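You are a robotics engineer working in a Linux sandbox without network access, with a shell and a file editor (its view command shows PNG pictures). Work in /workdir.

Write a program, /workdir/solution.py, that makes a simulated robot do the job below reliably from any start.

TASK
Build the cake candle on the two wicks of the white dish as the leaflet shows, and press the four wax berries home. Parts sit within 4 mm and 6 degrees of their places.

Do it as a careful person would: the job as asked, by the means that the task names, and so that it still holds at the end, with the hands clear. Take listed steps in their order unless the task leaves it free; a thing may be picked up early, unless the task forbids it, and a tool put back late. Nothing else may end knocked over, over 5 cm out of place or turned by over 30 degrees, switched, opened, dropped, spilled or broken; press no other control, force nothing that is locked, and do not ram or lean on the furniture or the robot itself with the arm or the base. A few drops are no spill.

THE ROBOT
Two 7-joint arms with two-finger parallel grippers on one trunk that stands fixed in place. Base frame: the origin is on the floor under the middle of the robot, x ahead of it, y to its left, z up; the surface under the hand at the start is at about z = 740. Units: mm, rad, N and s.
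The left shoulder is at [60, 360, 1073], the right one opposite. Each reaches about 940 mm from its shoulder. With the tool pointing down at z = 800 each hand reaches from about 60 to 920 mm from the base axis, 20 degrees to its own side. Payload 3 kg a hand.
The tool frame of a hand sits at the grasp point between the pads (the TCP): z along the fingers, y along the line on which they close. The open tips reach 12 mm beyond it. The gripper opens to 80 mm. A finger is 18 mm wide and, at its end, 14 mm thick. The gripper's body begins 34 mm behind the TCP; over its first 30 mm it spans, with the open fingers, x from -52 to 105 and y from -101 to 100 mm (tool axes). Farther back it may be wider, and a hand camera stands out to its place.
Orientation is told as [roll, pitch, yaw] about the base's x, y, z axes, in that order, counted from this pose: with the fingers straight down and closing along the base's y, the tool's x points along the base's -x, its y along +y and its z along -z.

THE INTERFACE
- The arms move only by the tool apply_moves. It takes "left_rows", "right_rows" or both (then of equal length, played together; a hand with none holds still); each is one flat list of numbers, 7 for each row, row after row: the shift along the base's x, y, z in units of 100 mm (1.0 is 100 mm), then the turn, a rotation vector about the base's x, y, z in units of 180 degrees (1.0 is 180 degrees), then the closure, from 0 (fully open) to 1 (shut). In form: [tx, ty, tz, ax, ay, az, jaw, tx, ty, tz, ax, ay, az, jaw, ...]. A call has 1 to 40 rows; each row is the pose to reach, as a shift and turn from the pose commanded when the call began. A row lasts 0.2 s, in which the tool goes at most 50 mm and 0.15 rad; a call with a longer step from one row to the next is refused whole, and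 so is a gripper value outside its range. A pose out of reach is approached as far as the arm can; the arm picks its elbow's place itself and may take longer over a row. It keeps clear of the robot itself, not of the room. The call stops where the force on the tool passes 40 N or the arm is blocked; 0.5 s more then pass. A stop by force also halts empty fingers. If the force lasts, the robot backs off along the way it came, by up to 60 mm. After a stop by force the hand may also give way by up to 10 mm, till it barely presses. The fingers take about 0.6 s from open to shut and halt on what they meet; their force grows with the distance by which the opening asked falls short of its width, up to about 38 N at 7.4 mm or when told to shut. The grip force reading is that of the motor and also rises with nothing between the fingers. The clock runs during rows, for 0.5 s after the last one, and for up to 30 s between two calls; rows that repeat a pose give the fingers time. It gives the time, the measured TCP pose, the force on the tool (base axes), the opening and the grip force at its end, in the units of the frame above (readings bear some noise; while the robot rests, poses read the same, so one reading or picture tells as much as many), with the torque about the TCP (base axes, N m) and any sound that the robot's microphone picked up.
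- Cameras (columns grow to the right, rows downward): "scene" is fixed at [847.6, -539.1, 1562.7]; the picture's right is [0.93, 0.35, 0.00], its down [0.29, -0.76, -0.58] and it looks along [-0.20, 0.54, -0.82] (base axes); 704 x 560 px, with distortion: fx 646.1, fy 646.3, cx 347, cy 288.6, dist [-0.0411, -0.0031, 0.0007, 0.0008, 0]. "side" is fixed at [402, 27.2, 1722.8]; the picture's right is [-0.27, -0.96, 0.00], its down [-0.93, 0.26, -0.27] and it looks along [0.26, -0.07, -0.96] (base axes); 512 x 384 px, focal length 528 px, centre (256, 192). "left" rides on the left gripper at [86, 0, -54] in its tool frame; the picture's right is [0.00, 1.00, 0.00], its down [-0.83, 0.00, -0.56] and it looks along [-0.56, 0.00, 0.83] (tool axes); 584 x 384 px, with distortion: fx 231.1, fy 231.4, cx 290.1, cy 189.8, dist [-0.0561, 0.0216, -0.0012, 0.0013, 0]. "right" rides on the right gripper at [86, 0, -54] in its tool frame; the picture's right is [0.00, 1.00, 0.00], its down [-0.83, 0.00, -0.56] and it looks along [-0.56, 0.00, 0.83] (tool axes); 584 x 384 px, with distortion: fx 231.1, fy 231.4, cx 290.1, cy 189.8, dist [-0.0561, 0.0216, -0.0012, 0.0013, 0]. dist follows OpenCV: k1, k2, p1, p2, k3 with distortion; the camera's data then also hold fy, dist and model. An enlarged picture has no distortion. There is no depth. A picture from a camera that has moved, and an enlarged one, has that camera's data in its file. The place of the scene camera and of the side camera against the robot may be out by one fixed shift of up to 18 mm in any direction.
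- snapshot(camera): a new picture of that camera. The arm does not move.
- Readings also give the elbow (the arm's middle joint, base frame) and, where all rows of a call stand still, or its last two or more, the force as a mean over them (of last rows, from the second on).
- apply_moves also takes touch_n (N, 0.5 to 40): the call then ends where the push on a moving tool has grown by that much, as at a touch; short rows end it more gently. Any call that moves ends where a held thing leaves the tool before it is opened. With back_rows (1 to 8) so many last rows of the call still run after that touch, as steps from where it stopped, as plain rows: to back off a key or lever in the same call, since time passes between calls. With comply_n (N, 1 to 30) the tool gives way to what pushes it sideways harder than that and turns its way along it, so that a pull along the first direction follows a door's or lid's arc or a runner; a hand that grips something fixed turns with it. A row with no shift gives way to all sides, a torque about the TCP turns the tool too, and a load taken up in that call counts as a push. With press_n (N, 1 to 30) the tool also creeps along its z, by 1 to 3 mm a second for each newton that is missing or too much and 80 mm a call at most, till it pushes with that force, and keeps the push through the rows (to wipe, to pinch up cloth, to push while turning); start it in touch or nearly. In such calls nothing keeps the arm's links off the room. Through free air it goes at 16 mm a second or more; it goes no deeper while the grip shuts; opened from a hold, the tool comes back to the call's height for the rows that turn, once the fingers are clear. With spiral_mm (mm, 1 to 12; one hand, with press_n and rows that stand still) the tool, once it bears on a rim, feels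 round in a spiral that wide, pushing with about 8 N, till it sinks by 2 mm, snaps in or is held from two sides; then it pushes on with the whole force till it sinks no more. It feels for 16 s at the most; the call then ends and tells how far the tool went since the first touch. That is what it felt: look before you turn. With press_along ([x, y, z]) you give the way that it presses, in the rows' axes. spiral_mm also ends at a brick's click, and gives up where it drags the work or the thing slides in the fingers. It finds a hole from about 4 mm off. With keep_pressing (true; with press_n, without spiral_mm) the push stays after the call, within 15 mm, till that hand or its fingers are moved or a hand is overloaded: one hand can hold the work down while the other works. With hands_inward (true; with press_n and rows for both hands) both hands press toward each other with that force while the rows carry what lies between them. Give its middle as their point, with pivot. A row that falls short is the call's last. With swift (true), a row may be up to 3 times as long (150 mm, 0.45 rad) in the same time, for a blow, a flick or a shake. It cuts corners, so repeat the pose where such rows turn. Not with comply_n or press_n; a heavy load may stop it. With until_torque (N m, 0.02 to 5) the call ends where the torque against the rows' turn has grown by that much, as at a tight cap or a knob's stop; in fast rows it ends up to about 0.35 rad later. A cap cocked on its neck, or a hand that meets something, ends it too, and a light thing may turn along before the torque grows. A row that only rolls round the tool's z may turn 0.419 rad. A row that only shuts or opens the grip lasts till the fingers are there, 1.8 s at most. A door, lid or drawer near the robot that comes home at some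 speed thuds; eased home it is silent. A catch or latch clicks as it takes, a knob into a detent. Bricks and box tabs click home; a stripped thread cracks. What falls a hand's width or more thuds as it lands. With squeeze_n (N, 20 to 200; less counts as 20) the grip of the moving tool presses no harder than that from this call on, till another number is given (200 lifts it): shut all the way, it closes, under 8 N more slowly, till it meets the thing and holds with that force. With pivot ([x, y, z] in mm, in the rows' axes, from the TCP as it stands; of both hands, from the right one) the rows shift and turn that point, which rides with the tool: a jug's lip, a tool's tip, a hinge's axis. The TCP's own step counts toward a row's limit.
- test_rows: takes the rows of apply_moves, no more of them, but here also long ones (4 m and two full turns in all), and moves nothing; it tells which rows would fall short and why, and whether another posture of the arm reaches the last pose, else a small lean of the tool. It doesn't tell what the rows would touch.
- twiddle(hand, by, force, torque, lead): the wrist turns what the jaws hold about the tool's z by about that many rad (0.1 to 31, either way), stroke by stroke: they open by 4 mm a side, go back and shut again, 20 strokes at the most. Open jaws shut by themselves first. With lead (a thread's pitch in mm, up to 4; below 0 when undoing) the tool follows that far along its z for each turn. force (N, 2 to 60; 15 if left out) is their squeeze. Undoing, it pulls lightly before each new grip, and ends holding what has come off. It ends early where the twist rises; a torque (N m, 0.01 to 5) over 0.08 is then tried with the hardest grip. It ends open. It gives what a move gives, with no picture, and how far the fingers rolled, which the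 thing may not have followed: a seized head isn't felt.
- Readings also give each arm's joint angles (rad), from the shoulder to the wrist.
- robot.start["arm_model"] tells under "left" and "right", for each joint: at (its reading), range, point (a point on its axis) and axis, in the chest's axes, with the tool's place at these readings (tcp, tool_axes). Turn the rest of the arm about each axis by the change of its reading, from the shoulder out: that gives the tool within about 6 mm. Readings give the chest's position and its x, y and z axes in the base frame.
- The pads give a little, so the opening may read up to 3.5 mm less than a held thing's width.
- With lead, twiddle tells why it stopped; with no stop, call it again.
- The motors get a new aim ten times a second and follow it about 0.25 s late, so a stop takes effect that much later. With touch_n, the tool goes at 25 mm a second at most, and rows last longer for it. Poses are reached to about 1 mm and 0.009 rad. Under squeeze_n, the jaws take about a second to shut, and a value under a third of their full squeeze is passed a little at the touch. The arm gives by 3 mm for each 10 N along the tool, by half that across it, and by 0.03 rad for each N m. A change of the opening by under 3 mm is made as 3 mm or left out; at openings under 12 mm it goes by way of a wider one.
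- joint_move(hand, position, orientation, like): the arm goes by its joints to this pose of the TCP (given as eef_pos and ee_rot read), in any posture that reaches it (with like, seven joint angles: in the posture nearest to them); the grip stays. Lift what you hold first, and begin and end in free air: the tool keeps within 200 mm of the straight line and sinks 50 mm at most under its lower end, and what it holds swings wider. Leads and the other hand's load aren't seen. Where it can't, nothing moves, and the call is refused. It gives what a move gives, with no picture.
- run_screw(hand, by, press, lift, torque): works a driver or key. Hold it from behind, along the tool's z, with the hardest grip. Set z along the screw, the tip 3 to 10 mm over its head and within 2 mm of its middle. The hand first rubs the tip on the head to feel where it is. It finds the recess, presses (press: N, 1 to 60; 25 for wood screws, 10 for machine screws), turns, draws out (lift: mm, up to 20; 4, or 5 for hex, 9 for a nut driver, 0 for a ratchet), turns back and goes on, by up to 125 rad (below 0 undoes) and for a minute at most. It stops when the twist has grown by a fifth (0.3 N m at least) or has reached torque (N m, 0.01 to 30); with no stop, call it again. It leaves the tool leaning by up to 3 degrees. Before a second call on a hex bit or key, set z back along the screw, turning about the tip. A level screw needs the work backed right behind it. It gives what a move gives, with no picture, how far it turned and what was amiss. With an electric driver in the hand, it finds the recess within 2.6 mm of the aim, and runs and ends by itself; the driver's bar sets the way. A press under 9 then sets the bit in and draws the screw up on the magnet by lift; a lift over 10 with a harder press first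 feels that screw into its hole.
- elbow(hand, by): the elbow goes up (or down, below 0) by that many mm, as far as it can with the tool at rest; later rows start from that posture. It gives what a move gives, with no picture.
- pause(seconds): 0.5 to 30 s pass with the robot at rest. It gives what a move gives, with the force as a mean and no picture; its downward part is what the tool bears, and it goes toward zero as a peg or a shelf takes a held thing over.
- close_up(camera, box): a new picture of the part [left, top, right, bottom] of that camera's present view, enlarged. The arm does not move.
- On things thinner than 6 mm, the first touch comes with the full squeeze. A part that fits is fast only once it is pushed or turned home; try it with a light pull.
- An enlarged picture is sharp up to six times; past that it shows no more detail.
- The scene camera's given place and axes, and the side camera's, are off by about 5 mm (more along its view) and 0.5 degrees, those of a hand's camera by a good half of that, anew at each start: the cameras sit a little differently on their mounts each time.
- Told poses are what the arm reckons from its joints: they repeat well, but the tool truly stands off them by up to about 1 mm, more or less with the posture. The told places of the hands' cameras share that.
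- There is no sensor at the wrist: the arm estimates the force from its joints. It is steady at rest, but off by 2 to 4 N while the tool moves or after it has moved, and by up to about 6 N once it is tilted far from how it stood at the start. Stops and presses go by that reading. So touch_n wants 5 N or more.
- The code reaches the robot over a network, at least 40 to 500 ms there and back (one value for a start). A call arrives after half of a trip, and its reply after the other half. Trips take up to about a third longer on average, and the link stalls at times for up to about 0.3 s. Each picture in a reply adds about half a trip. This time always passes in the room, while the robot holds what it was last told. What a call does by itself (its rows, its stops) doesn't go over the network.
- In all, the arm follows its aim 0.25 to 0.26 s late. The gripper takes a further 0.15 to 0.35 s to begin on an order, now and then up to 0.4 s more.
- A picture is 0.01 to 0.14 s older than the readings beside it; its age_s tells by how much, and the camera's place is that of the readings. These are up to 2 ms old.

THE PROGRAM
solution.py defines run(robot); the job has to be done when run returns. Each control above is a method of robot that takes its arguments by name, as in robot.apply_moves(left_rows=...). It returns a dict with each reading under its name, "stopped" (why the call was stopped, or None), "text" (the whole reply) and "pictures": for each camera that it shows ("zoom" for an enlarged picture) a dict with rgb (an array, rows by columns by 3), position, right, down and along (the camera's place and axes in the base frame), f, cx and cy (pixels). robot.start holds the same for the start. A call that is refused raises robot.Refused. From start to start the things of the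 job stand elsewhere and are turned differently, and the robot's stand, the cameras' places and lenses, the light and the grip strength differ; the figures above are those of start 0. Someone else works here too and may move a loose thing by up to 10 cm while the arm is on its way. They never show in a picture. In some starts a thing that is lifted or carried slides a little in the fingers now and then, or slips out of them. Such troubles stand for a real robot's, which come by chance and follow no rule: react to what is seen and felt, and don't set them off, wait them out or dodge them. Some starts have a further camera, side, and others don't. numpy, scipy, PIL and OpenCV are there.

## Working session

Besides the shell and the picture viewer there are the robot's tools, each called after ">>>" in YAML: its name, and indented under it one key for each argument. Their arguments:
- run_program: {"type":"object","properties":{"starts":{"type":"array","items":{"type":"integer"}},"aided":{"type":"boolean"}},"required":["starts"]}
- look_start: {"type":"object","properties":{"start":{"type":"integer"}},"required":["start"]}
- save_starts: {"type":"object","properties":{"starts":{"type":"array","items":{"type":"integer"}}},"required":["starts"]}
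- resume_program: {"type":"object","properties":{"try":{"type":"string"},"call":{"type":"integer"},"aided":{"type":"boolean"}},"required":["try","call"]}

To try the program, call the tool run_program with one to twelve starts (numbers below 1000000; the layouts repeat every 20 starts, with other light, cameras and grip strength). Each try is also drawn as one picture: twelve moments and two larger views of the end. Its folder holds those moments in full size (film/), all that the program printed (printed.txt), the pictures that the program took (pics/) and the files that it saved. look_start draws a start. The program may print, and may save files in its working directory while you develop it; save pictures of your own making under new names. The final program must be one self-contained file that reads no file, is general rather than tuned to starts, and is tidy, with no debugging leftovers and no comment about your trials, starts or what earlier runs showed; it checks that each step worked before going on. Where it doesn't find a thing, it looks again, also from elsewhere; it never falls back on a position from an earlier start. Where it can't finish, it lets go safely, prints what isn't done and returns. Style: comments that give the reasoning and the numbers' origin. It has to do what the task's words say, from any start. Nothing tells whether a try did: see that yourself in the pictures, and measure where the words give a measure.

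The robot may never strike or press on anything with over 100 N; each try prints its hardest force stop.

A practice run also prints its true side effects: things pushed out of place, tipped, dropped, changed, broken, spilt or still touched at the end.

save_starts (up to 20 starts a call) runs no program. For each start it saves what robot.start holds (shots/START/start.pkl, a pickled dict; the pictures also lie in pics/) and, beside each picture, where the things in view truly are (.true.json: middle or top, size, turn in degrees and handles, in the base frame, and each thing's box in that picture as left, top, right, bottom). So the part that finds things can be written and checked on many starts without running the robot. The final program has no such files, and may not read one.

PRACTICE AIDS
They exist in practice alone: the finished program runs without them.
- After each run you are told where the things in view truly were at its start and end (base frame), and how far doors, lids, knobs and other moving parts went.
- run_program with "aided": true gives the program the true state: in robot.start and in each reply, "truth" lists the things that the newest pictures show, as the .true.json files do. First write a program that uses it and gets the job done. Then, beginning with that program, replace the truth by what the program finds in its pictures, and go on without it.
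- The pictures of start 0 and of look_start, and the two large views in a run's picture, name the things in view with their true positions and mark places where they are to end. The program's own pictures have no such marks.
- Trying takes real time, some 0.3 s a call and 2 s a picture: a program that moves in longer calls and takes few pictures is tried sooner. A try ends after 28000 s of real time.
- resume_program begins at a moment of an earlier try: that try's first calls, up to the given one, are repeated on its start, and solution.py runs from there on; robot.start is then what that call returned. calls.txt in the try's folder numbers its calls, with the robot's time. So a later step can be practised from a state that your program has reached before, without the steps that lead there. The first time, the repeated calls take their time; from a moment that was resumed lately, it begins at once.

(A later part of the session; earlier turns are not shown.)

```bash
cd /workdir; cat src/f_scene.py; sed -n 1,230p src/g_job.py
```

```text
# ---------------------------------------------------------------------------------------------
# What stands where
# ---------------------------------------------------------------------------------------------
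LEAFLET_LEAN = np.radians(17)          # it leans back by about 20 degrees
LEAFLET_TOP = TABLE + 280


class Scene:
    """The latest knowledge of the table, and how much room it leaves a hand."""

    def __init__(self):
        self.dish = None
        self.stacked = 0               # layers of ORDER that are on the wicks
        self.seated = []               # entries of SOCKETS whose berry is in
        self.loose = []                # layers and berries that lie about
        self.clutter = np.zeros((0, 3))
        self.near, self.foot = 0.0, frame((2000, 0, TABLE))

    def seat(self, level):
        """Where the layer with this index belongs."""
        return raised(self.dish.pose, DISH_TOP + sum(THICKNESS[kind] for kind in ORDER[:level]))

    def socket(self, along, icing=None):
        """Where the berry at this place along the icing belongs."""
        return (self.seat(len(ORDER) - 1) if icing is None else icing) @ frame((along, 0, THICKNESS[ORDER[-1]] - BASE))

    def cake(self):
        """What is on the dish."""
        return ([Part(kind, self.seat(level)) for level, kind in enumerate(ORDER[:self.stacked])]
                + [Part(kind, self.socket(along)) for along, kind in self.seated])

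    def wicks(self):
        return put(self.dish.pose, [(along, 0, z) for along in WICKS for z in np.arange(WICK_TOP, DISH_TOP, -4)])

    def obstacles(self, but=None):
        parts = [self.dish] + self.cake() + self.loose
        return np.vstack([self.clutter, self.wicks()] + [part.surface() for part in parts if part is not but])

    def beyond_foot(self, points):
        return put(inv(self.foot), points)[..., 0]

    def room(self, pose, opening, obstacles, load=None):
        """A hand's least distance from the obstacles and the leaflet (30 at most), and from the table."""
        boxes = hand_boxes(opening)
        if load is not None:
            held = np.vstack(load.solids())
            boxes = np.r_[boxes, [np.c_[held.min(0), held.max(0)]]]
        points = put(pose, np.vstack([corners(box) for box in boxes]))
        low = points[points[:, 2] < LEAFLET_TOP]
        leaflet = (low[:, 2] - TABLE) * np.sin(LEAFLET_LEAN) - self.beyond_foot(low) * np.cos(LEAFLET_LEAN)
        close = np.all((obstacles > points.min(0) - 30) & (obstacles < points.max(0) + 30), 1)
        local = put(inv(pose), obstacles[close])
        outside = np.maximum(np.maximum(boxes[:, None, :, 0] - local, local - boxes[:, None, :, 1]), 0)
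        return min(norm(outside, axis=2).min(initial=30), leaflet.min(initial=30)), points[:, 2].min() - TABLE

    def free_spots(self, radius):
        """Places on the table with this much room round them, the roomiest first."""
        obstacles = self.obstacles()
        spots = GRID[::5, ::5].reshape(-1, 2)
        spots = spots[(spots[:, 0] > self.near + 60) & (np.abs(spots[:, 1]) < 300)]
        spots = spots[self.beyond_foot(np.c_[spots, np.full(len(spots), TABLE)]) < -100]
        to_any = KDTree(obstacles[:, :2]).query(spots)[0]
        # The palm is 101 mm to either side and 46 mm over the finger tips.
        to_tall = KDTree(obstacles[obstacles[:, 2] > TABLE + 30, :2]).query(spots)[0]
        merit = np.minimum(to_any, radius + 35) + 0.4 * np.minimum(to_tall, 140) - 0.04 * norm(spots - (550, 0), axis=1)
        return [spots[k] for k in np.argsort(-merit) if to_any[k] > radius]

    def update(self, views):
        """Finds the dish and the loose layers roughly. Returns the names of those that do not show."""
        self.near, self.foot = table_ends(views)
        barred = self.beyond_foot(np.dstack([GRID, np.full(GRID.shape[:2], TABLE)])) > -4
        dish = find_slab(views, "dish", barred, set(ORDER[:self.stacked]) - {"cream"})
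        if dish is None:
            raise Trouble("the dish does not show")
        if self.dish is not None and abs(wrap(yaw_of(dish.pose) - yaw_of(self.dish.pose))) > np.pi / 2:
            dish.pose = dish.pose @ flat(0, 0, 0, np.pi)        # keeps the sockets' sides as they were
        self.dish, self.loose = dish, []
        barred |= footprint(dish, 3)
        for kind in ORDER[self.stacked:]:
            layer = find_slab(views, kind, barred)
            if layer is not None:
                self.loose.append(layer)
                barred |= footprint(layer, -3)

    def add_berries(self, views):
        """Finds the berries that are not yet seated; other red things are larger or lie off the table."""
        cake = self.cake()
        for kind in PROFILE:
            points = [point for point in find_berries(views, kind)
                      if self.beyond_foot(point) < 0 and all(norm(point - part.place) > 12 for part in cake if part.is_berry)]
            wanted = sum(entry[1] == kind and entry not in self.seated for entry in SOCKETS)
            for point in points[:wanted]:
                seeing = [view for view in views if view.sample(view.pixels(point[None]), view.clear())[0]]
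                closest = sorted(seeing, key=lambda view: norm(view.eye - point))[:4]
                self.loose.append(Part(kind, lying_berry(closest, kind, point)[0]))

    def add_clutter(self, views):
        blocks = [block.surface() for block in find_blocks(views)]
        self.clutter = np.vstack(blocks + [find_clutter(views, [self.dish] + self.cake() + self.loose, self.near, self.foot)])


# ---------------------------------------------------------------------------------------------
# The job
# ---------------------------------------------------------------------------------------------
CRUISE = TABLE + 140       # with the TCP this high, a held part clears the finished cake
HOVER = 50.0               # the last look at a part is taken from this far over its grasp
LAYER_OPENING = 63.0       # leaves 6.5 mm to either side; neighbours may lie close
LAYER_SQUEEZE = 30.0
BERRY_SQUEEZE = 20.0       # the least there is; the full 38 N crush a berry
BODY_GRIP = 6.0            # the TCP's place along a berry's axis that leaves its base 2 mm clear of the tips
ATTEMPTS = 6
# Left-hand survey poses (position, yaw, pitch) that see the table's middle from five sides.
SURVEY = (((600, 170, 1000), 0, 12), ((660, 40, 990), 35, 0), ((660, 60, 980), -75, 25),
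          ((590, 250, 990), -165, 34), ((560, 330, 980), -70, 5))


@dataclass(eq=False)
class Grasp:
    cost: float            # about 1 for each thing that is a little awkward
    hand: Hand
    pose: np.ndarray
    opening: float
    readings: tuple        # the least and the greatest opening that it may read when shut
    by_peg: bool = False


def around(point, radius):
    return point + corners([(-radius, radius)] * 3) * 0.75


class Job:
    def __init__(self, robot):
        self.body = Body(robot)
        self.hands = self.body.hands
        self.scene = Scene()
        self.calibrated = False

    # -- Getting about --------------------------------------------------------------------------
    def is_free(self, hand, pose, obstacles, margin, opening=None):
        room = self.scene.room(pose, opening or hand.opening, obstacles, hand.load)
        return min(room) >= margin and np.isfinite(hand.strain(pose))

    def travel(self, hand, target, opening=None):
        """Goes straight up, across and straight down, by way of the table's middle if need be."""
        start, obstacles = hand.pose, self.scene.obstacles()
        widest = max(hand.opening, opening or 0)
        middle = np.array([530, np.clip((start[1, 3] + target[1, 3]) / 2, -250, 250), 0])
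        for z, turns in product(CRUISE + np.array([0, 40, 100]), ([], [target], [start], [start, target])):
            stops = [frame(middle + z * UP, turn_of(pose)) for pose in turns]
            route = [at_least(start, z), *stops, at_least(target, z)]
            climb = len(hand.path(route[:1], 25))
            if all(self.is_free(hand, pose, obstacles, 10, widest) for pose in hand.path(route, 25)[climb:]) and hand.can(*route):
                hand.move(route[0])
                hand.move(*route[1:], target, opening=opening)
                return
        raise Trouble(f"the {hand.name} hand has no free way")

    def park(self, hand):
        """Out of the other hand's way and out of its pictures."""
        target = aim((480, 420 * hand.side, 1050))
        if gap(hand.pose, target)[0] < 10:
            return
        if self.scene.dish is None or hand.pose[2, 3] > CRUISE + 90 and hand.pose[0, 3] < 680:
            hand.move(target)
        else:
            self.travel(hand, target)

    def stereo(self, hand, point, margin=5):
        """Close-ups of a berry from either side of where the hand is, as far out as there is room."""
        here, obstacles, views = hand.pose, self.scene.obstacles(), []
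        for side in (-1, 1):
            sideways = unit(here[:3, 1] * (1, 1, 0)) * side
            pose = here
            for _ in range(4):
                if self.is_free(hand, frame(10 * sideways) @ pose, obstacles, margin):
                    pose = frame(10 * sideways) @ pose
            hand.move(pose)
            views.append(hand.close_up(around(point, 30)))
        hand.move(here)
        return views

    # -- Knowing the table ----------------------------------------------------------------------
    def survey(self):
        views = []
        for hand in self.hands:
            self.park(self.body.other(hand))
            own = []
            for (x, y, z), yaw, pitch in SURVEY:
                hand.move(aim((x, y * hand.side, z), yaw * hand.side, pitch), opening=80)
                own.append(hand.snapshot())
            self.park(hand)
            for _ in range(2):         # the second round starts from a better idea of the wood
                hand.wood = np.median([view.wood() for view in own], 0)
            views += own
        scene = self.scene
        scene.update(views)
        if not self.calibrated:
            for hand in self.hands:
                calibrate(hand, [view for view in views if view.hand is hand], [scene.dish] + scene.loose)
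            self.calibrated = True
            scene.update(views)
        for part in [scene.dish] + scene.loose:
            hidden = [solid for other in scene.cake() for solid in other.solids(3)]
            part.pose = fit(part.kind, part.pose, [view for view in views if view.shows(part.place)], (5, 5, 0, 0, 0, 0.1), 8, hidden)[0]
        scene.add_berries(views)
        scene.add_clutter(views)

    def lying(self, kind):
        """The loose part of this kind that lies nearest to the dish."""
        parts = [part for part in self.scene.loose if part.kind == kind]
        if not parts:
            raise Trouble(f"no {kind} shows")
        return min(parts, key=lambda part: norm(part.place - self.scene.dish.place))

    # -- Taking up and setting down ---------------------------------------------------------------
    def choose(self, part, grasps):
        """The least awkward grasp that the arm reaches and that has room."""
        obstacles, rated = self.scene.obstacles(part), []
        for grasp in grasps:
            distance, angle = gap(grasp.hand.pose, raised(grasp.pose, HOVER))
            grasp.cost += min(distance / 60 + 2 * angle, 0.8) + 0.1 * (grasp.hand.side * grasp.pose[1, 3] < 0)
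            grasp.cost += grasp.hand.strain(grasp.pose) + grasp.hand.strain(at_least(grasp.pose, CRUISE))
        for grasp in sorted(grasps, key=lambda grasp: grasp.cost):
            if np.isinf(grasp.cost) or (len(rated) > 5 and grasp.cost > min(rated)[0]):
                break
            room, height = self.scene.room(grasp.pose, grasp.opening, obstacles)
            if room > 1.2 and height > 1.2:
                rated.append((grasp.cost + max(0, 8 - room) ** 2 / 16, len(rated), grasp))
        for _, _, grasp in sorted(rated)[:12]:
            if grasp.hand.can(at_least(grasp.pose, CRUISE), grasp.pose):
                return grasp
        raise Trouble(f"there is no room to take the {part.kind}")

    def measure(self, hand, part):
        """Looks closely at a lying part from over it."""
        if part.is_berry:
            views = self.stereo(hand, part.place)
            pose, agreement = lying_berry(views, part.kind, berry_near(views, part.kind, part.place))
        else:
            berries = [solid for other in self.scene.loose if other.is_berry for solid in other.solids(2)]
            pose, agreement = fit(part.kind, part.pose, [hand.snapshot()], (8, 8, 0.3, 0, 0, 0.15), 10, berries)
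        note('measure', part.kind, pose[:3, 3], gap(pose, part.pose), np.degrees(np.arccos(pose[2, 2])), agreement)
        if agreement < 0.55:
            raise Trouble(f"the {part.kind} is not where it was")
        part.pose = pose

    def take(self, part, grasps):
        """Takes up a part by the best of grasps(part), looking again when the hand is over it."""
        grasp = self.choose(part, grasps(part))
        for _ in range(4):
            hand = grasp.hand
            self.park(self.body.other(hand))
            self.travel(hand, raised(grasp.pose, HOVER), grasp.opening)
            self.measure(hand, part)
            earlier, grasp = grasp, self.choose(part, grasps(part))
            distance, angle = gap(earlier.pose, grasp.pose)
            if grasp.hand is hand and distance < 9 and angle < 0.3:
                break
        else:
            raise Trouble(f"the {part.kind} keeps looking different")
        note('grasp', hand.name, grasp.cost, grasp.by_peg, grasp.pose[:3, 3], np.degrees(yaw_and_lean(grasp.pose)[1]), self.scene.room(grasp.pose, grasp.opening, self.scene.obstacles(part)))
        hand.move(raised(grasp.pose, HOVER - 10), opening=grasp.opening)
        if hand.feel(grasp.pose) > 3:
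            raise Trouble(f"the fingers met something on their way round the {part.kind}")
        hand.settle(grasp.pose)
        reading = hand.shut(BERRY_SQUEEZE if part.is_berry else LAYER_SQUEEZE)
        note('shut', reading, hand.reading('finger_force'))
        if not grasp.readings[0] < reading < grasp.readings[1]:
            hand.open(grasp.opening)
            raise Trouble(f"the fingers shut to {reading:.0f} mm on the {part.kind}")
        hand.load = Part(part.kind, inv(hand.pose) @ part.pose)
        self.scene.loose.remove(part)
        hand.move(raised(hand.pose, 25), step=10)
        self.check_grip(hand)
        return grasp

    def check_grip(self, hand):
        if not hand.holding:
            raise Trouble(f"the {hand.load.kind} slipped out of the {hand.name} hand")

    def set_down(self, hand):
        """Lays what the hand holds on a free part of the table."""
        load, obstacles = hand.load, self.scene.obstacles()
        opening = hand.opening + 12
        # A layer is laid flat. A berry is let down by an upright hand and topples as it will.
        grip = DOWN if load.is_berry else inv(load.pose)
        lowest = put(grip, np.vstack([*load.solids(), corners(hand_boxes(0)[0], 1)]))[:, 2].min()
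        yaws = sorted(np.radians(np.arange(0, 360, 30)), key=lambda yaw: gap(flat(0, 0, 0, yaw) @ grip, hand.pose)[1])
        for spot, yaw in product(self.scene.free_spots(24 if load.is_berry else 34)[:200], yaws):
            pose = flat(*spot, TABLE - lowest, yaw) @ grip
            if hand.strain(pose) < 0.5 and self.scene.room(pose, opening, obstacles, load)[0] > 7:
                break
        else:
            raise Trouble(f"there is no room to lay down the {load.kind}")
        self.travel(hand, raised(pose, 35))
        hand.feel(pose)
        self.check_grip(hand)
        self.scene.loose.append(Part(load.kind, hand.pose @ load.pose))
        hand.open(opening)
        hand.move(raised(hand.pose, HOVER))

    # -- The layers -------------------------------------------------------------------------------
    def release(self, hand, grip, obstacles):
        """How the hand with this grip (its pose on the layer) best lets go: cost, turn and height.

        Under the palm the wicks' ends would meet the hand before the lowest layers are down, so
        those slide the last 30 mm or less, guided by the wicks.
        """
        options = [(np.inf, 0, 0)]
        for turn in (0, np.pi):
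            pose = self.scene.seat(self.scene.stacked) @ flat(0, 0, 0, turn) @ grip
            strain = hand.strain(pose) + hand.strain(at_least(pose, CRUISE))
            for lift in np.arange(0, 42 if np.isfinite(strain) else 0, 3):
                if self.scene.room(raised(pose, lift), LAYER_OPENING, obstacles)[0] > 1.5:
                    options.append((strain + lift / 60 + 0.02 * gap(pose, hand.pose)[1], turn, lift))
                    break
        return min(options)

    def layer_grasps(self, layer):
        grasps, wicks = [], self.scene.wicks()
        for offset, pitch, hand in product((0, 14, -14, 28, -28, 42, -42), (0, 12, -12, 24, -24), self.hands):
            # The tips' lowest corner ends 2.5 mm over the underside, below the cream's beads.
            height = 2.5 + FINGER_TIP * np.cos(np.radians(pitch)) + FINGER_HALF * abs(np.sin(np.radians(pitch)))
            grip = aim((offset, 0, height), 0, pitch)
            # A hand that cannot reach the dish may still bring the layer nearer.
            cost = abs(offset) / 35 + abs(pitch) / 30 + min(self.release(hand, grip, wicks)[0], 9)
            grasps += [Grasp(cost, hand, layer.pose @ flat(0, 0, 0, turn) @ grip, LAYER_OPENING, (45, 53)) for turn in (0, np.pi)]
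        return grasps

    def sight_dish(self, hand, view):
        """Measures the dish anew, from what shows of it past the cake and the hand's load."""
```

```bash
cd /workdir; sed -n 230,440p src/g_job.py; cat solution.py dbg.py build.sh; cat runs/013_start4/printed.txt | tail -20
```

```text
        """Measures the dish anew, from what shows of it past the cake and the hand's load."""
        scene = self.scene
        hidden = [solid for part in scene.cake() for solid in part.solids(3)]
        if hand.load is not None:
            hidden += [put(view.tool, solid) for solid in hand.load.solids(2)]
        pose, agreement = fit("dish", scene.dish.pose, [view], (5, 5, 0.3, 0, 0, 0.1), 6, hidden)
        note('dish', pose[:3, 3], gap(pose, scene.dish.pose), agreement)
        if agreement < 0.55:
            return False
        scene.dish.pose = pose
        return True

    def thread(self, hand):
        """Lowers the held layer over the wicks and lets go of it."""
        scene, layer = self.scene, hand.load
        cost, turn, _ = self.release(hand, inv(layer.pose), scene.obstacles(scene.dish))
        if np.isinf(cost):
            raise Trouble(f"the {hand.name} hand cannot bring the {layer.kind} to the dish")

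        def with_underside_at(z):
            seat = scene.seat(scene.stacked)
            return raised(seat, z - seat[2, 3]) @ flat(0, 0, 0, turn) @ inv(layer.pose)

        tips = TABLE + WICK_TOP
        self.travel(hand, with_underside_at(tips + 14))
        for _ in range(6):
            self.check_grip(hand)
            view = hand.snapshot()
            pose, agreement = fit(layer.kind, layer.pose, [view], (8, 0.5, 2, 0.01, 0.1, 0.02), 10, holder=hand)
            note('held', put(inv(layer.pose), pose[:3, 3]), np.degrees(turn_of(inv(layer.pose) @ pose)), agreement)
            if agreement < 0.5:
                raise Trouble(f"the {layer.kind} does not sit in the hand as it did")
            layer.pose = pose
            if not self.sight_dish(hand, view):
                # The layer may be hiding it: look past the layer's side.
                here = hand.pose
                self.travel(hand, at_least(here @ frame((-30, -90 * np.sign(here[0, 1]), 0)), CRUISE + 20))
                if not self.sight_dish(hand, hand.snapshot()):
                    raise Trouble("the dish is not where it was")
                self.travel(hand, with_underside_at(tips + 14))
            distance, angle = gap(hand.pose, with_underside_at(tips + 14))
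            if distance > 4 or angle > 0.05:
                hand.move(with_underside_at(tips + 14))
                continue
            hand.move(with_underside_at(tips + 4), step=5)
            hand.settle(with_underside_at(tips + 4))
            lift = self.release(hand, inv(layer.pose), scene.obstacles(scene.dish))[2]
            # Wicks that miss the holes stop the layer at their tips, 24 mm or more short.
            short = hand.feel(with_underside_at(scene.seat(scene.stacked)[2, 3] + lift), 6, 4)
            note('thread', lift, short, hand.reading('wrist_force'))
            self.check_grip(hand)
            if short < 8:
                break
            hand.move(with_underside_at(tips + 14), step=15)
        else:
            raise Trouble(f"the {layer.kind} does not go over the wicks")
        hand.open(LAYER_OPENING)
        hand.move(at_least(hand.pose, CRUISE), step=20)

    def add_layer(self):
        scene = self.scene
        layer = self.lying(ORDER[scene.stacked])
        for berry in [part for part in scene.loose if part.is_berry]:
            if KDTree(layer.surface()).query(berry.surface())[0].min() < 3.5:       # lies on it or leans on it
                self.set_down(self.take(berry, self.body_grasps).hand)
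        hand = self.take(layer, self.layer_grasps).hand
        self.thread(hand)
        view, seat = hand.snapshot(), scene.seat(scene.stacked)
        face = view.covered([put(seat, slab(LAYER, [(5, THICKNESS[layer.kind])]))]) * view.clear() > 0
        note('face', view.mask(layer.kind)[face].mean())
        if view.mask(layer.kind)[face].mean() < 0.7:
            raise Trouble(f"the {layer.kind} does not show on the cake")
        scene.stacked += 1

    # -- The berries ------------------------------------------------------------------------------
    def peg_grasps(self, berry):
        """Grasps on the peg alone, with the body beside the fingers, on the side away from the camera."""
        axis, grasps = berry.pose[:3, 2], []
        if abs(axis[2]) > 0.7:
            return grasps
        for pitch, roll, depth, hand in product((0, 9, -9), (0, 10, -10, 20, -20), (5, 7, 8.5), self.hands):
            # The pads' edge keeps 2.4 mm off the base, whose rim comes nearer in a slanted grasp.
            edge = put(berry.pose, (0, 0, BASE - 2.4 - 7.5 * abs(np.tan(np.radians(pitch)))))
            square = axes(edge, -axis, across(-UP, axis))
            pose = square @ frame(turn=(np.radians(roll), 0, 0)) @ frame(turn=(0, np.radians(pitch), 0)) @ frame((FINGER_HALF, 0, -depth))
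            grasps.append(Grasp(abs(pitch) / 8 + abs(roll) / 20 + (depth - 5) / 4, hand, pose, 16, (2, 7), True))
        return grasps

    def body_grasps(self, berry):
        """Grasps round the body, to move it to where there is room; best across its axis."""
        axis, grasps = berry.pose[:3, 2], []
        heading = np.degrees(np.arctan2(axis[1], axis[0]))
        leans = ((0, 0), (15, 0), (-15, 0), (30, 0), (-30, 0), (0, 12), (0, -12), (15, 12), (15, -12), (-15, 12), (-15, -12))
        for yaw, (pitch, roll), depth in product(range(0, 360, 15), leans, (4.5, 7, 9)):
            pose = aim(berry.place, heading + yaw, pitch, roll) @ frame((0, 0, -depth))
            widths = put(inv(pose), berry.surface())[:, 1]
            pose = pose @ frame((0, (widths.max() + widths.min()) / 2, 0))
            cost = 4 + 3 * (axis @ pose[:3, 1]) ** 2 + abs(pitch) / 40 + abs(roll) / 15 + (depth - 4.5) / 4
            grasps += [Grasp(cost, hand, pose, np.ptp(widths) + 9, (13, 34)) for hand in self.hands]
        return grasps

    def hand_over(self, giver):
        """Offers the berry that is held by its peg to the other hand, which takes it from the tip."""
        taker, obstacles, kind = self.body.other(giver), self.scene.obstacles(), giver.load.kind

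        def taking(offer, berry):
            return axes(put(berry, (0, 0, BODY_GRIP)), offer[:3, 2], -berry[:3, 2])

        # The hands meet at right angles, leaning toward each other, low over a free part of the table.
        spots = self.scene.free_spots(35)[:240:4]
        for height, spot, swing in product((75, 110, 150, 190), spots, (0, 25, -25)):
            offer = aim((*spot, TABLE + height), -90 * giver.side + swing, -48)
            grasp = taking(offer, offer @ giver.load.pose)
            ready = grasp @ frame((0, 0, -50))
            poses = ((giver, offer), (giver, offer @ frame((0, 0, -60))), (taker, grasp), (taker, ready))
            if all(hand.strain(pose) < 0.2 and self.is_free(hand, pose, obstacles, 15, 40) for hand, pose in poses):
                break
        else:
            raise Trouble("there is no room for the hands to meet")
        self.travel(giver, offer)
        self.travel(taker, ready, 34)
        self.check_grip(giver)
        guess = giver.pose @ giver.load.pose
        views = self.stereo(taker, guess[:3, 3])
        guess[:3, 3] = berry_near(views, kind, guess[:3, 3])
        berry, agreement = fit(kind, guess, views, (3, 3, 3, 0.15, 0.15, 0), 5)
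        note('offer', offer[:3, 3], put(inv(giver.pose @ giver.load.pose), berry[:3, 3]), np.degrees(np.arccos(berry[:3, 2] @ guess[:3, 2])), agreement)
        if agreement < 0.5 or berry[:3, 2] @ offer[:3, 0] > -0.87:
            raise Trouble(f"the {kind} has turned in the fingers")
        grasp = taking(offer, berry)
        taker.move(grasp @ frame((0, 0, -25)))
        if taker.feel(grasp) > 3:
            raise Trouble("the hands met too early")
        taker.settle(grasp)
        self.check_grip(giver)
        reading = taker.shut(BERRY_SQUEEZE)
        note('taken', reading, taker.reading('finger_force'))
        if not 14 < reading < 23:
            taker.open(34)
            raise Trouble(f"the fingers shut to {reading:.0f} mm on the {kind}")
        taker.load = Part(kind, inv(taker.pose) @ berry)
        giver.open(20)
        giver.move(offer @ frame((0, 0, -60)), step=20)
        self.check_grip(taker)
        return taker

    def inspect(self, hand):
        """Measures how the peg sticks out of the hand: the other hand's camera sees it from two sides."""
        watcher, berry = self.body.other(hand), hand.load
        place = np.array([np.clip(hand.pose[0, 3], 480, 620), np.clip(hand.pose[1, 3], -120, 120), CRUISE + 5])
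        # At this pitch the camera looks level; at 230 mm its fingers clear the turning palm.
        self.travel(watcher, watcher.facing(place - 20 * UP, 230, -90 * watcher.side, -56))
        views = []
        for yaw in (-40, -140):
            self.travel(hand, aim(place, yaw * hand.side))
            views.append(watcher.close_up(around(put(hand.pose @ berry.pose, (0, 0, BASE)), 25), hand.fingers()))
        views.append(hand.close_up(around(put(hand.pose, berry.place), 25)))
        self.check_grip(hand)
        pose, agreement = fit(berry.kind, berry.pose, views, (3, 1, 3, 0.2, 0.2, 0), 6, holder=hand)
        note('inspect', berry.place, pose[:3, 3], pose[:3, 2], put(pose, (0, 0, PEG_END)), agreement)
        if agreement < 0.5 or pose[2, 2] > -0.9:
            raise Trouble(f"the {berry.kind} is askew in the hand")
        berry.pose = axes(pose[:3, 3], (1, 0, 0), pose[:3, 2])
        self.park(watcher)

    def sight_icing(self, hand, view, guess):
        hidden = [solid for part in self.scene.cake() if part.is_berry for solid in part.solids(2)]
        if hand.load is not None:
            hidden += [put(view.tool, solid) for solid in hand.load.solids(2)]
        pose, agreement = fit(ORDER[-1], guess, [view], (3, 3, 0.7, 0.003, 0.003, 0.05), 6, hidden)
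        note('icing', pose[:3, 3], gap(pose, guess), agreement)
        if agreement < 0.55:
            raise Trouble("the cake is not where it was")
        return pose

    def insert(self, hand, along):
        """Sets the held berry's peg in a socket. The fingers close across the cake, clear of the wicks."""
        scene, berry = self.scene, hand.load
        icing = scene.seat(len(ORDER) - 1)

        def with_berry(height, turn):
            return raised(scene.socket(along, icing), height) @ flat(0, 0, 0, turn) @ inv(berry.pose)

        # Of two easy ways round, that with the camera over the cake's middle sees more of it.
        turn = min((0, np.pi), key=lambda turn: hand.strain(with_berry(0, turn)) + 0.1 * np.sign(along) * np.cos(turn))
        self.travel(hand, with_berry(32, turn))
        self.check_grip(hand)
        view = hand.snapshot()
        icing = self.sight_icing(hand, view, icing)
        pose, agreement = fit(berry.kind, berry.pose, [hand.close_up(around(put(hand.pose, berry.place), 25))], (1, 1, 1, 0, 0, 0), 5, holder=hand)
        note('still', pose[:3, 3] - berry.place, agreement)
        hand.move(with_berry(12, turn), step=10)
        hand.settle(with_berry(12, turn), 0.4)
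        short = hand.feel(with_berry(-1, turn), 6, 2)
        note('insert', short, hand.reading('wrist_force'), hand.opening, self.body.state['text'][-200:])
        return icing, turn

    def add_berry(self, along, kind):
        for _ in range(3):
            grasp = self.take(self.lying(kind), lambda berry: self.peg_grasps(berry) + self.body_grasps(berry))
            if grasp.by_peg:
                break
            self.set_down(grasp.hand)
        else:
            raise Trouble(f"the {kind}'s peg cannot be reached")
        hand = self.hand_over(grasp.hand)
        self.inspect(hand)
        return hand, self.insert(hand, along)
import sys; sys.path.insert(0,'/workdir')
from lib import *
import dbg, pickle
def run(robot):
    dbg.attach(robot); dbg.count(robot); job=Job(robot)
    try:
        job.survey()
        while job.scene.stacked<6: job.add_layer()
        hand,(icing,turn)=job.add_berry(*SOCKETS[0])
        for f in (8,12,16,20):
            hand.play([hand.pose]*6,press_n=f); dbg.note('press',f,hand.pose[:3,3],hand.reading('wrist_force'),hand.opening,job.body.state['text'][-250:])
        hand.open(28); hand.move(raised(hand.pose,40)); hand.snapshot()
    finally: dbg.finish()
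"development only: records every view and call"
import pickle, numpy as np, time
import lib
LOG=[]; CALLS=[]
def attach(robot):
    oi=lib.View.__init__
    def init(s,hand,picture,before=()):
        oi(s,hand,picture,before); s.n=len(LOG)
        st=hand.body.state
        LOG.append(dict(picture,before=before,tools={h.name:p for h,p in s.tools.items()},tag=TAG[0],hand=hand.name,opening=s.opening,told=hand.told_mount,mount=hand.mount,wood=hand.wood,t=st['t'],state={k:v for k,v in st.items() if k.startswith(('left_','right_'))}))
    lib.View.__init__=init
TAG=['']
def save(): pickle.dump(LOG,open('log.pkl','wb'))
class FH:
    def __init__(s,e): s.name=e['hand']; s.told_mount=e['told']; s.mount=e['mount']; s.wood=e['wood']; s.opening=e['opening']; s.side=1 if s.name=='left' else -1; s.body=type('B',(),{'hands':[]})
def load(run,shared=False):
    L=pickle.load(open(f'/workdir/runs/{run}/log.pkl','rb')); H={}; V=[]
    for e in L:
        h=H.setdefault(e['hand'],FH(e)) if shared else FH(e)
        h.opening=e['opening']; v=lib.View(h,e,e.get('before',())); v.e=e; v.tag=e['tag']; V.append(v)
    return V
def fmt(x):
    if isinstance(x,(tuple,list,np.ndarray)) and np.ndim(x)>0: return '['+' '.join(fmt(y) for y in x)+']'
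    if isinstance(x,(float,np.floating,np.ndarray)): return f'{float(x):.2f}' if abs(x)<10 else f'{float(x):.1f}'
    return str(x)
NOTES=[]
def note(*a):
    NOTES.append(f'{len(LOG)-1} c{NC[0]} '+' '.join(fmt(x) for x in a))
NC=[0]
lib.note=note
def count(robot):
    for n in('apply_moves','snapshot','close_up','test_rows','pause','joint_move','elbow'):
        def wrap(f):
            def g(*a,**k):
                NC[0]+=1; r=f(*a,**k)
                t=r.get('text','') if isinstance(r,dict) else ''
                if 'sound' in t or 'heard' in t or 'click' in t or 'thud' in t: note('SOUND',[l for l in t.split('\n') if any(w in l for w in('sound','heard','click','thud'))])
                return r
            return g
        setattr(robot,n,wrap(getattr(robot,n)))
def finish():
    save(); open('notes.txt','w').write('\n'.join(NOTES)+'\n')
#!/bin/bash
cd /workdir; cat src/[a-z]_*.py > lib.py
Traceback (most recent call last):
  File "solution.py", line 12, in run
    hand.open(28); hand.move(raised(hand.pose,40)); hand.snapshot()
                   ~~~~~~~~~^^^^^^^^^^^^^^^^^^^^^^
  File "/workdir/lib.py", line 393, in move
    raise Trouble(f"the {self.name} hand fell short by {distance:.0f} mm and {angle:.2f} rad ({stopped})")
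lib.Trouble: the right hand fell short by 10 mm and 0.01 rad (None)
```

```bash
cd /workdir; cp solution.py tmp/probe13.py; cat > solution.py <<'EOF'
def run(robot):
    r=robot.pause(seconds=0.5)
    print(r['text'])
EOF
ls runs/013_start4; tail -5 runs/013_start4/calls.txt
```

```text
calls.txt
film
film.png
log.pkl
notes.txt
pics
printed.txt
solution.py
211 256.9 s apply_moves
212 258.6 s apply_moves
213 260.4 s apply_moves
214 262.1 s apply_moves
215 263.8 s apply_moves
```

>>> resume_program:
  try: "013_start4"
  call: 212

```text
start 4: the program ran to its end; ended at 260 s after 1 calls; force stops 0; side effects: cc berry1 broken; cc berry1 is still touched; picture: runs/014_start4/film.png
truly, at the start (base frame, mm): wicked cake dish middle [647.0, -22.0, 787.0], turned -91.0 degrees; brown wax sponge middle [771.0, 161.0, 747.0], turned -90.0 degrees; wax cream layer middle [521.0, -148.0, 745.0], turned -8.0 degrees; pink wax sponge middle [544.0, -253.0, 747.0], turned -27.0 degrees; wax cream layer middle [547.0, 174.0, 745.0], turned -85.0 degrees; yellow wax sponge middle [465.0, -7.0, 747.0], turned -63.0 degrees; green wax icing middle [708.0, -201.0, 746.0], turned -177.0 degrees; wax strawberry middle [561.0, 60.0, 750.0], turned 103.0 degrees; wax blackberry middle [634.0, 103.0, 749.0], turned 118.0 degrees; wax blackberry middle [432.0, -126.0, 749.0], turned -75.0 degrees; wax strawberry middle [684.0, -139.0, 750.0], turned 4.0 degrees; red tape gun middle [603.0, 326.0, 769.0], turned 0.0 degrees; brown carton right wall middle [570.0, 505.0, 744.0], turned to 2.0 degrees (shut 90.0, open 0.0); brown carton right bottom flap middle [490.0, 505.0, 744.0], turned to -0.0 degrees (shut 90.0, open 0.0); brown carton right top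 flap middle [650.0, 505.0, 744.0], turned to -0.0 degrees (shut 90.0, open 0.0); brown carton back wall middle [570.0, 535.0, 750.0], turned to 178.0 degrees (shut 90.0, open 0.0)
truly, at the end (base frame, mm): wicked cake dish middle [647.0, -21.0, 787.0], turned -91.0 degrees; brown wax sponge middle [647.0, -21.0, 756.0], turned -91.0 degrees; wax cream layer middle [648.0, -22.0, 768.0], turned 90.0 degrees; pink wax sponge middle [647.0, -21.0, 780.0], turned 89.0 degrees; wax cream layer middle [647.0, -20.0, 792.0], turned -91.0 degrees; yellow wax sponge middle [647.0, -21.0, 804.0], turned -91.0 degrees; green wax icing middle [647.0, -20.0, 816.0], turned 89.0 degrees; wax strawberry middle [561.0, 60.0, 750.0], turned 103.0 degrees; wax blackberry middle [647.0, -33.0, 828.0], turned 97.0 degrees; wax blackberry middle [432.0, -126.0, 749.0], turned -75.0 degrees; wax strawberry middle [684.0, -139.0, 750.0], turned 4.0 degrees; berry block middle [740.0, -15.0, 748.0], turned -90.0 degrees; cake candle leaflet middle [960.0, -27.0, 873.0], turned -91.0 degrees; brown carton right bottom flap middle [490.0, 505.0, 744.0], turned to -0.0 degrees (shut 90.0, open 0.0); brown carton back bottom flap middle [486.0, 535.0, 750.0], turned to 0.0 degrees (shut 90.0, open 0.0); brown carton right wall middle [570.0, 505.0, 744.0], turned to 2.0 degrees (shut 90.0, open 0.0)
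truly, parts that move: brown carton right wall turns from 90 (shut) to 0 (open) degrees: 2 at the start, 2 to 2 on the way, 2 at the end; brown carton right bottom flap turns from 90 (shut) to 0 (open) degrees: -0 at the start, -0 to -0 on the way, -0 at the end; brown carton right top flap turns from 90 (shut) to 0 (open) degrees: -0 at the start, -0 to -0 on the way, -0 at the end; brown carton back wall turns from 90 (shut) to 0 (open) degrees: 178 at the start, 178 to 178 on the way, 178 at the end; brown carton back bottom flap turns from 90 (shut) to 0 (open) degrees: 0 at the start, 0 to 0 on the way, 0 at the end
t: 259.7
left_eef_pos: [480.1, 419.6, 1049.7]
left_ee_rot: [0.002, -0.007, -0.004]
left_wrist_force: [-1.1, 0.1, 0.3]
left_mean force: [-1.12, 0.04, 0.32]
left_moment: [-0.09, -0.04, 0.0]
left_gripper_width: 19.8
left_finger_force: 0.0
left_joint angles: [-2.377, 0.534, 2.293, 2.484, -0.452, 1.07, 0.215]
left_elbow: [21.0, 482.9, 1373.0]
right_eef_pos: [647.2, -33.5, 837.1]
right_ee_rot: [-0.004, -0.101, 1.56]
right_wrist_force: [-2.6, -2.1, 16.2]
right_mean force: [-2.58, -2.03, 16.18]
right_moment: [-0.07, -0.01, 0.08]
right_gripper_width: 15.5
right_finger_force: 17.9
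right_joint angles: [0.67, 0.668, -0.192, 1.756, 0.323, 0.698, -1.283]
right_elbow: [273.2, -211.1, 1270.9]
chest position: [-0.5, -0.0, 1072.9]
chest axes: [[1.0, 0.0, 0.0004], [0.0, 1.0, 0.0], [-0.0004, 0.0, 1.0]]
```

```bash
cd /workdir; cat > solution.py <<'EOF'
def run(robot):
    r=robot.pause(seconds=0.5)
    print([ (k,r[k]) for k in r if 'grip' in k or 'finger' in k])
EOF
```

```text
(no output)
```

>>> resume_program:
  try: "013_start4"
  call: 183

```text
start 4: the program ran to its end; ended at 226 s after 1 calls; force stops 0; side effects: cc berry1 is still touched; picture: runs/015_start4/film.png
truly, at the start (base frame, mm): wicked cake dish middle [647.0, -22.0, 787.0], turned -91.0 degrees; brown wax sponge middle [771.0, 161.0, 747.0], turned -90.0 degrees; wax cream layer middle [521.0, -148.0, 745.0], turned -8.0 degrees; pink wax sponge middle [544.0, -253.0, 747.0], turned -27.0 degrees; wax cream layer middle [547.0, 174.0, 745.0], turned -85.0 degrees; yellow wax sponge middle [465.0, -7.0, 747.0], turned -63.0 degrees; green wax icing middle [708.0, -201.0, 746.0], turned -177.0 degrees; wax strawberry middle [561.0, 60.0, 750.0], turned 103.0 degrees; wax blackberry middle [634.0, 103.0, 749.0], turned 118.0 degrees; wax blackberry middle [432.0, -126.0, 749.0], turned -75.0 degrees; wax strawberry middle [684.0, -139.0, 750.0], turned 4.0 degrees; red tape gun middle [603.0, 326.0, 769.0], turned 0.0 degrees; brown carton right wall middle [570.0, 505.0, 744.0], turned to 2.0 degrees (shut 90.0, open 0.0); brown carton right bottom flap middle [490.0, 505.0, 744.0], turned to -0.0 degrees (shut 90.0, open 0.0); brown carton right top flap middle [650.0, 505.0, 744.0], turned to -0.0 degrees (shut 90.0, open 0.0); brown carton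 back wall middle [570.0, 535.0, 750.0], turned to 178.0 degrees (shut 90.0, open 0.0)
truly, at the end (base frame, mm): wicked cake dish middle [647.0, -21.0, 787.0], turned -91.0 degrees; brown wax sponge middle [647.0, -21.0, 756.0], turned -91.0 degrees; wax cream layer middle [647.0, -22.0, 768.0], turned 90.0 degrees; pink wax sponge middle [647.0, -21.0, 780.0], turned 89.0 degrees; wax cream layer middle [647.0, -20.0, 792.0], turned -91.0 degrees; yellow wax sponge middle [647.0, -21.0, 804.0], turned -91.0 degrees; green wax icing middle [647.0, -21.0, 816.0], turned 89.0 degrees; wax strawberry middle [561.0, 60.0, 750.0], turned 103.0 degrees; wax blackberry middle [481.0, -15.0, 824.0], turned 98.0 degrees; wax blackberry middle [432.0, -126.0, 749.0], turned -75.0 degrees; wax strawberry middle [684.0, -139.0, 750.0], turned 4.0 degrees; berry block middle [740.0, -15.0, 748.0], turned -90.0 degrees; red tape gun middle [603.0, 326.0, 769.0], turned 0.0 degrees; unwicked tin middle [620.0, -408.0, 753.0], turned -90.0 degrees; unwicked tin middle [712.0, -408.0, 753.0], turned -90.0 degrees
truly, parts that move: brown carton right wall turns from 90 (shut) to 0 (open) degrees: 2 at the start, 2 to 2 on the way, 2 at the end; brown carton right bottom flap turns from 90 (shut) to 0 (open) degrees: -0 at the start, -0 to -0 on the way, -0 at the end; brown carton right top flap turns from 90 (shut) to 0 (open) degrees: -0 at the start, -0 to -0 on the way, -0 at the end; brown carton back wall turns from 90 (shut) to 0 (open) degrees: 178 at the start, 178 to 178 on the way, 178 at the end; brown carton back bottom flap turns from 90 (shut) to 0 (open) degrees: 0 at the start, 0 to 0 on the way, 0 at the end
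[('left_gripper_width', 4.3), ('left_finger_force', 20.1), ('right_gripper_width', 33.1), ('right_finger_force', 0.0)]
```

>>> resume_program:
  try: "013_start4"
  call: 185

```text
start 4: the program ran to its end; ended at 229 s after 1 calls; force stops 0; side effects: cc berry1 broken; cc berry1 is still touched; picture: runs/016_start4/film.png
truly, at the start (base frame, mm): wicked cake dish middle [647.0, -22.0, 787.0], turned -91.0 degrees; brown wax sponge middle [771.0, 161.0, 747.0], turned -90.0 degrees; wax cream layer middle [521.0, -148.0, 745.0], turned -8.0 degrees; pink wax sponge middle [544.0, -253.0, 747.0], turned -27.0 degrees; wax cream layer middle [547.0, 174.0, 745.0], turned -85.0 degrees; yellow wax sponge middle [465.0, -7.0, 747.0], turned -63.0 degrees; green wax icing middle [708.0, -201.0, 746.0], turned -177.0 degrees; wax strawberry middle [561.0, 60.0, 750.0], turned 103.0 degrees; wax blackberry middle [634.0, 103.0, 749.0], turned 118.0 degrees; wax blackberry middle [432.0, -126.0, 749.0], turned -75.0 degrees; wax strawberry middle [684.0, -139.0, 750.0], turned 4.0 degrees; red tape gun middle [603.0, 326.0, 769.0], turned 0.0 degrees; brown carton right wall middle [570.0, 505.0, 744.0], turned to 2.0 degrees (shut 90.0, open 0.0); brown carton right bottom flap middle [490.0, 505.0, 744.0], turned to -0.0 degrees (shut 90.0, open 0.0); brown carton right top flap middle [650.0, 505.0, 744.0], turned to -0.0 degrees (shut 90.0, open 0.0); brown carton back wall middle [570.0, 535.0, 750.0], turned to 178.0 degrees (shut 90.0, open 0.0)
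truly, at the end (base frame, mm): wicked cake dish middle [647.0, -21.0, 787.0], turned -91.0 degrees; brown wax sponge middle [647.0, -21.0, 756.0], turned -91.0 degrees; wax cream layer middle [647.0, -22.0, 768.0], turned 90.0 degrees; pink wax sponge middle [647.0, -21.0, 780.0], turned 89.0 degrees; wax cream layer middle [647.0, -20.0, 792.0], turned -91.0 degrees; yellow wax sponge middle [647.0, -21.0, 804.0], turned -91.0 degrees; green wax icing middle [647.0, -21.0, 816.0], turned 89.0 degrees; wax strawberry middle [561.0, 60.0, 750.0], turned 103.0 degrees; wax blackberry middle [480.0, -16.0, 824.0], turned 99.0 degrees; wax blackberry middle [432.0, -126.0, 749.0], turned -75.0 degrees; wax strawberry middle [684.0, -139.0, 750.0], turned 4.0 degrees; berry block middle [740.0, -15.0, 748.0], turned -90.0 degrees; red tape gun middle [603.0, 326.0, 769.0], turned 0.0 degrees; unwicked tin middle [620.0, -408.0, 753.0], turned -90.0 degrees
truly, parts that move: brown carton right wall turns from 90 (shut) to 0 (open) degrees: 2 at the start, 2 to 2 on the way, 2 at the end; brown carton right bottom flap turns from 90 (shut) to 0 (open) degrees: -0 at the start, -0 to -0 on the way, -0 at the end; brown carton right top flap turns from 90 (shut) to 0 (open) degrees: -0 at the start, -0 to -0 on the way, -0 at the end; brown carton back wall turns from 90 (shut) to 0 (open) degrees: 178 at the start, 178 to 178 on the way, 178 at the end
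[('left_gripper_width', 3.6), ('left_finger_force', 17.8), ('right_gripper_width', 15.1), ('right_finger_force', 16.8)]
```

```bash
cd /workdir; cat > solution.py <<'EOF'
def run(robot):
    def go(w):
        r=robot.apply_moves(right_rows=[0,0,0,0,0,0,1-w/80])
        q=robot.pause(seconds=0.5)
        if w<21: print(w,[r[k] for k in ('right_gripper_width','right_finger_force')],[q[k] for k in ('right_gripper_width','right_finger_force','left_gripper_width','left_finger_force','right_mean force','left_mean force')])
    for w in (20,19,18.5,18,17.5,17,16.5):
        go(w); go(25)
EOF
```

```text
(no output)
```

>>> resume_program:
  try: "013_start4"
  call: 184

```text
start 4: the program ran to its end; ended at 258 s after 28 calls; force stops 0; side effects: cc berry1 is still touched; picture: runs/017_start4/film.png
truly, at the start (base frame, mm): wicked cake dish middle [647.0, -22.0, 787.0], turned -91.0 degrees; brown wax sponge middle [771.0, 161.0, 747.0], turned -90.0 degrees; wax cream layer middle [521.0, -148.0, 745.0], turned -8.0 degrees; pink wax sponge middle [544.0, -253.0, 747.0], turned -27.0 degrees; wax cream layer middle [547.0, 174.0, 745.0], turned -85.0 degrees; yellow wax sponge middle [465.0, -7.0, 747.0], turned -63.0 degrees; green wax icing middle [708.0, -201.0, 746.0], turned -177.0 degrees; wax strawberry middle [561.0, 60.0, 750.0], turned 103.0 degrees; wax blackberry middle [634.0, 103.0, 749.0], turned 118.0 degrees; wax blackberry middle [432.0, -126.0, 749.0], turned -75.0 degrees; wax strawberry middle [684.0, -139.0, 750.0], turned 4.0 degrees; red tape gun middle [603.0, 326.0, 769.0], turned 0.0 degrees; brown carton right wall middle [570.0, 505.0, 744.0], turned to 2.0 degrees (shut 90.0, open 0.0); brown carton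 right bottom flap middle [490.0, 505.0, 744.0], turned to -0.0 degrees (shut 90.0, open 0.0); brown carton right top flap middle [650.0, 505.0, 744.0], turned to -0.0 degrees (shut 90.0, open 0.0); brown carton back wall middle [570.0, 535.0, 750.0], turned to 178.0 degrees (shut 90.0, open 0.0)
truly, at the end (base frame, mm): wicked cake dish middle [647.0, -21.0, 787.0], turned -91.0 degrees; brown wax sponge middle [647.0, -21.0, 756.0], turned -91.0 degrees; wax cream layer middle [647.0, -22.0, 768.0], turned 90.0 degrees; pink wax sponge middle [647.0, -21.0, 780.0], turned 89.0 degrees; wax cream layer middle [647.0, -20.0, 792.0], turned -91.0 degrees; yellow wax sponge middle [647.0, -21.0, 804.0], turned -91.0 degrees; green wax icing middle [647.0, -21.0, 816.0], turned 89.0 degrees; wax strawberry middle [561.0, 60.0, 750.0], turned 103.0 degrees; wax blackberry middle [481.0, -15.0, 824.0], turned 101.0 degrees; wax blackberry middle [432.0, -126.0, 749.0], turned -75.0 degrees; wax strawberry middle [684.0, -139.0, 750.0], turned 4.0 degrees; berry block middle [740.0, -15.0, 748.0], turned -90.0 degrees; red tape gun middle [603.0, 326.0, 769.0], turned 0.0 degrees; unwicked tin middle [620.0, -408.0, 753.0], turned -90.0 degrees
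truly, parts that move: brown carton right wall turns from 90 (shut) to 0 (open) degrees: 2 at the start, 2 to 2 on the way, 2 at the end; brown carton right bottom flap turns from 90 (shut) to 0 (open) degrees: -0 at the start, -0 to -0 on the way, -0 at the end; brown carton right top flap turns from 90 (shut) to 0 (open) degrees: -0 at the start, -0 to -0 on the way, -0 at the end; brown carton back wall turns from 90 (shut) to 0 (open) degrees: 178 at the start, 178 to 178 on the way, 178 at the end
20 [20.2, 0.4] [20.2, 0.7, 4.3, 19.4, [1.5, 0.01, 2.05], [-2.86, 0.94, -1.38]]
19 [19.4, 0.4] [19.4, 0.9, 4.0, 19.1, [1.76, -0.06, 2.34], [-2.66, 0.41, -0.54]]
18.5 [18.4, 0.3] [18.4, 0.4, 4.0, 19.2, [2.07, 0.24, 2.31], [-3.08, 0.23, -1.09]]
18 [18.7, 0.3] [18.7, 0.9, 4.0, 19.5, [1.61, 0.18, 2.4], [-1.78, 0.98, -0.11]]
17.5 [17.6, 0.7] [17.6, 1.0, 4.0, 19.6, [1.74, 0.42, 2.61], [-1.45, 0.98, -0.49]]
17 [17.6, 2.0] [17.6, 2.5, 4.0, 20.0, [2.44, -0.62, 2.47], [-4.16, 0.12, -0.14]]
16.5 [17.3, 6.2] [17.3, 6.0, 4.0, 18.9, [1.61, -0.61, 1.99], [-3.99, 0.31, 0.16]]
```

```bash
cd /workdir; cat > solution.py <<'EOF'
def run(robot):
    def go(w,**k):
        r=robot.apply_moves(right_rows=[0,0,0,0,0,0,1-w/80],**k)
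        if w<21:
            q=robot.pause(seconds=0.5)
            print(w,r['right_finger_force'],[q[k] for k in ('right_gripper_width','right_finger_force','left_gripper_width','left_finger_force')], [l for l in r['text'].split('\n') if 'heard' in l])
    for w in (17.25,17.25,17,17,17,16.75,16.75,16.75,16.5,16.5,16.5,16.25,16.25,16.25,16,16,16,15.75,15.75,15.5,15.5,15,15,14):
        go(w); go(22)
EOF
```

```text
(no output)
```

>>> resume_program:
  try: "013_start4"
  call: 184

```text
start 4: the program ran to its end; ended at 305 s after 72 calls; force stops 0; side effects: cc berry1 broken; cc berry1 is still touched; picture: runs/018_start4/film.png
truly, at the start (base frame, mm): wicked cake dish middle [647.0, -22.0, 787.0], turned -91.0 degrees; brown wax sponge middle [771.0, 161.0, 747.0], turned -90.0 degrees; wax cream layer middle [521.0, -148.0, 745.0], turned -8.0 degrees; pink wax sponge middle [544.0, -253.0, 747.0], turned -27.0 degrees; wax cream layer middle [547.0, 174.0, 745.0], turned -85.0 degrees; yellow wax sponge middle [465.0, -7.0, 747.0], turned -63.0 degrees; green wax icing middle [708.0, -201.0, 746.0], turned -177.0 degrees; wax strawberry middle [561.0, 60.0, 750.0], turned 103.0 degrees; wax blackberry middle [634.0, 103.0, 749.0], turned 118.0 degrees; wax blackberry middle [432.0, -126.0, 749.0], turned -75.0 degrees; wax strawberry middle [684.0, -139.0, 750.0], turned 4.0 degrees; red tape gun middle [603.0, 326.0, 769.0], turned 0.0 degrees; brown carton right wall middle [570.0, 505.0, 744.0], turned to 2.0 degrees (shut 90.0, open 0.0); brown carton right bottom flap middle [490.0, 505.0, 744.0], turned to -0.0 degrees (shut 90.0, open 0.0); brown carton right top flap middle [650.0, 505.0, 744.0], turned to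 -0.0 degrees (shut 90.0, open 0.0); brown carton back wall middle [570.0, 535.0, 750.0], turned to 178.0 degrees (shut 90.0, open 0.0)
truly, at the end (base frame, mm): wicked cake dish middle [647.0, -21.0, 787.0], turned -91.0 degrees; brown wax sponge middle [647.0, -21.0, 756.0], turned -91.0 degrees; wax cream layer middle [647.0, -22.0, 768.0], turned 90.0 degrees; pink wax sponge middle [647.0, -21.0, 780.0], turned 89.0 degrees; wax cream layer middle [647.0, -20.0, 792.0], turned -91.0 degrees; yellow wax sponge middle [647.0, -21.0, 804.0], turned -91.0 degrees; green wax icing middle [647.0, -21.0, 816.0], turned 89.0 degrees; wax strawberry middle [561.0, 60.0, 750.0], turned 103.0 degrees; wax blackberry middle [480.0, -15.0, 825.0], turned 103.0 degrees; wax blackberry middle [432.0, -126.0, 749.0], turned -75.0 degrees; wax strawberry middle [684.0, -139.0, 750.0], turned 4.0 degrees; berry block middle [740.0, -15.0, 748.0], turned -90.0 degrees; red tape gun middle [603.0, 326.0, 769.0], turned 0.0 degrees; unwicked tin middle [620.0, -408.0, 753.0], turned -90.0 degrees
truly, parts that move: brown carton right wall turns from 90 (shut) to 0 (open) degrees: 2 at the start, 2 to 2 on the way, 2 at the end; brown carton right bottom flap turns from 90 (shut) to 0 (open) degrees: -0 at the start, -0 to -0 on the way, -0 at the end; brown carton right top flap turns from 90 (shut) to 0 (open) degrees: -0 at the start, -0 to -0 on the way, -0 at the end; brown carton back wall turns from 90 (shut) to 0 (open) degrees: 178 at the start, 178 to 178 on the way, 178 at the end
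17.25 0.7 [17.3, 4.4, 4.0, 19.1] []
17.25 1.3 [17.6, 1.1, 4.0, 19.4] []
17 3.1 [17.3, 2.8, 4.0, 19.5] []
17 8.6 [16.9, 8.8, 4.0, 19.6] []
17 2.1 [17.3, 1.9, 4.0, 19.2] []
16.75 3.6 [17.3, 3.4, 4.0, 19.4] []
16.75 27.0 [13.7, 23.8, 3.6, 17.3] []
16.75 0.0 [16.9, 0.0, 3.6, 19.8] []
16.5 0.0 [16.9, 0.0, 3.6, 20.2] []
16.5 0.1 [16.9, 0.2, 3.6, 19.6] []
16.5 0.0 [16.9, 0.1, 3.6, 20.2] []
16.25 0.1 [15.8, 0.0, 3.6, 19.8] []
16.25 0.1 [15.8, 0.6, 3.6, 19.6] []
16.25 0.8 [15.8, 0.2, 3.6, 19.7] []
16 0.2 [15.8, 0.1, 3.6, 20.3] []
16 0.0 [15.8, 0.3, 3.6, 20.3] []
16 0.0 [15.8, 0.1, 3.6, 19.8] []
15.75 0.4 [16.2, 0.1, 3.6, 20.4] []
15.75 0.0 [16.2, 0.3, 3.6, 20.1] []
15.5 0.2 [15.1, 1.0, 3.6, 19.9] []
15.5 0.1 [15.1, 0.2, 3.6, 20.1] []
15 0.2 [15.1, 0.2, 3.6, 20.1] []
15 0.2 [15.5, 1.0, 3.6, 20.3] []
14 4.2 [14.4, 4.2, 3.6, 19.7] []
```

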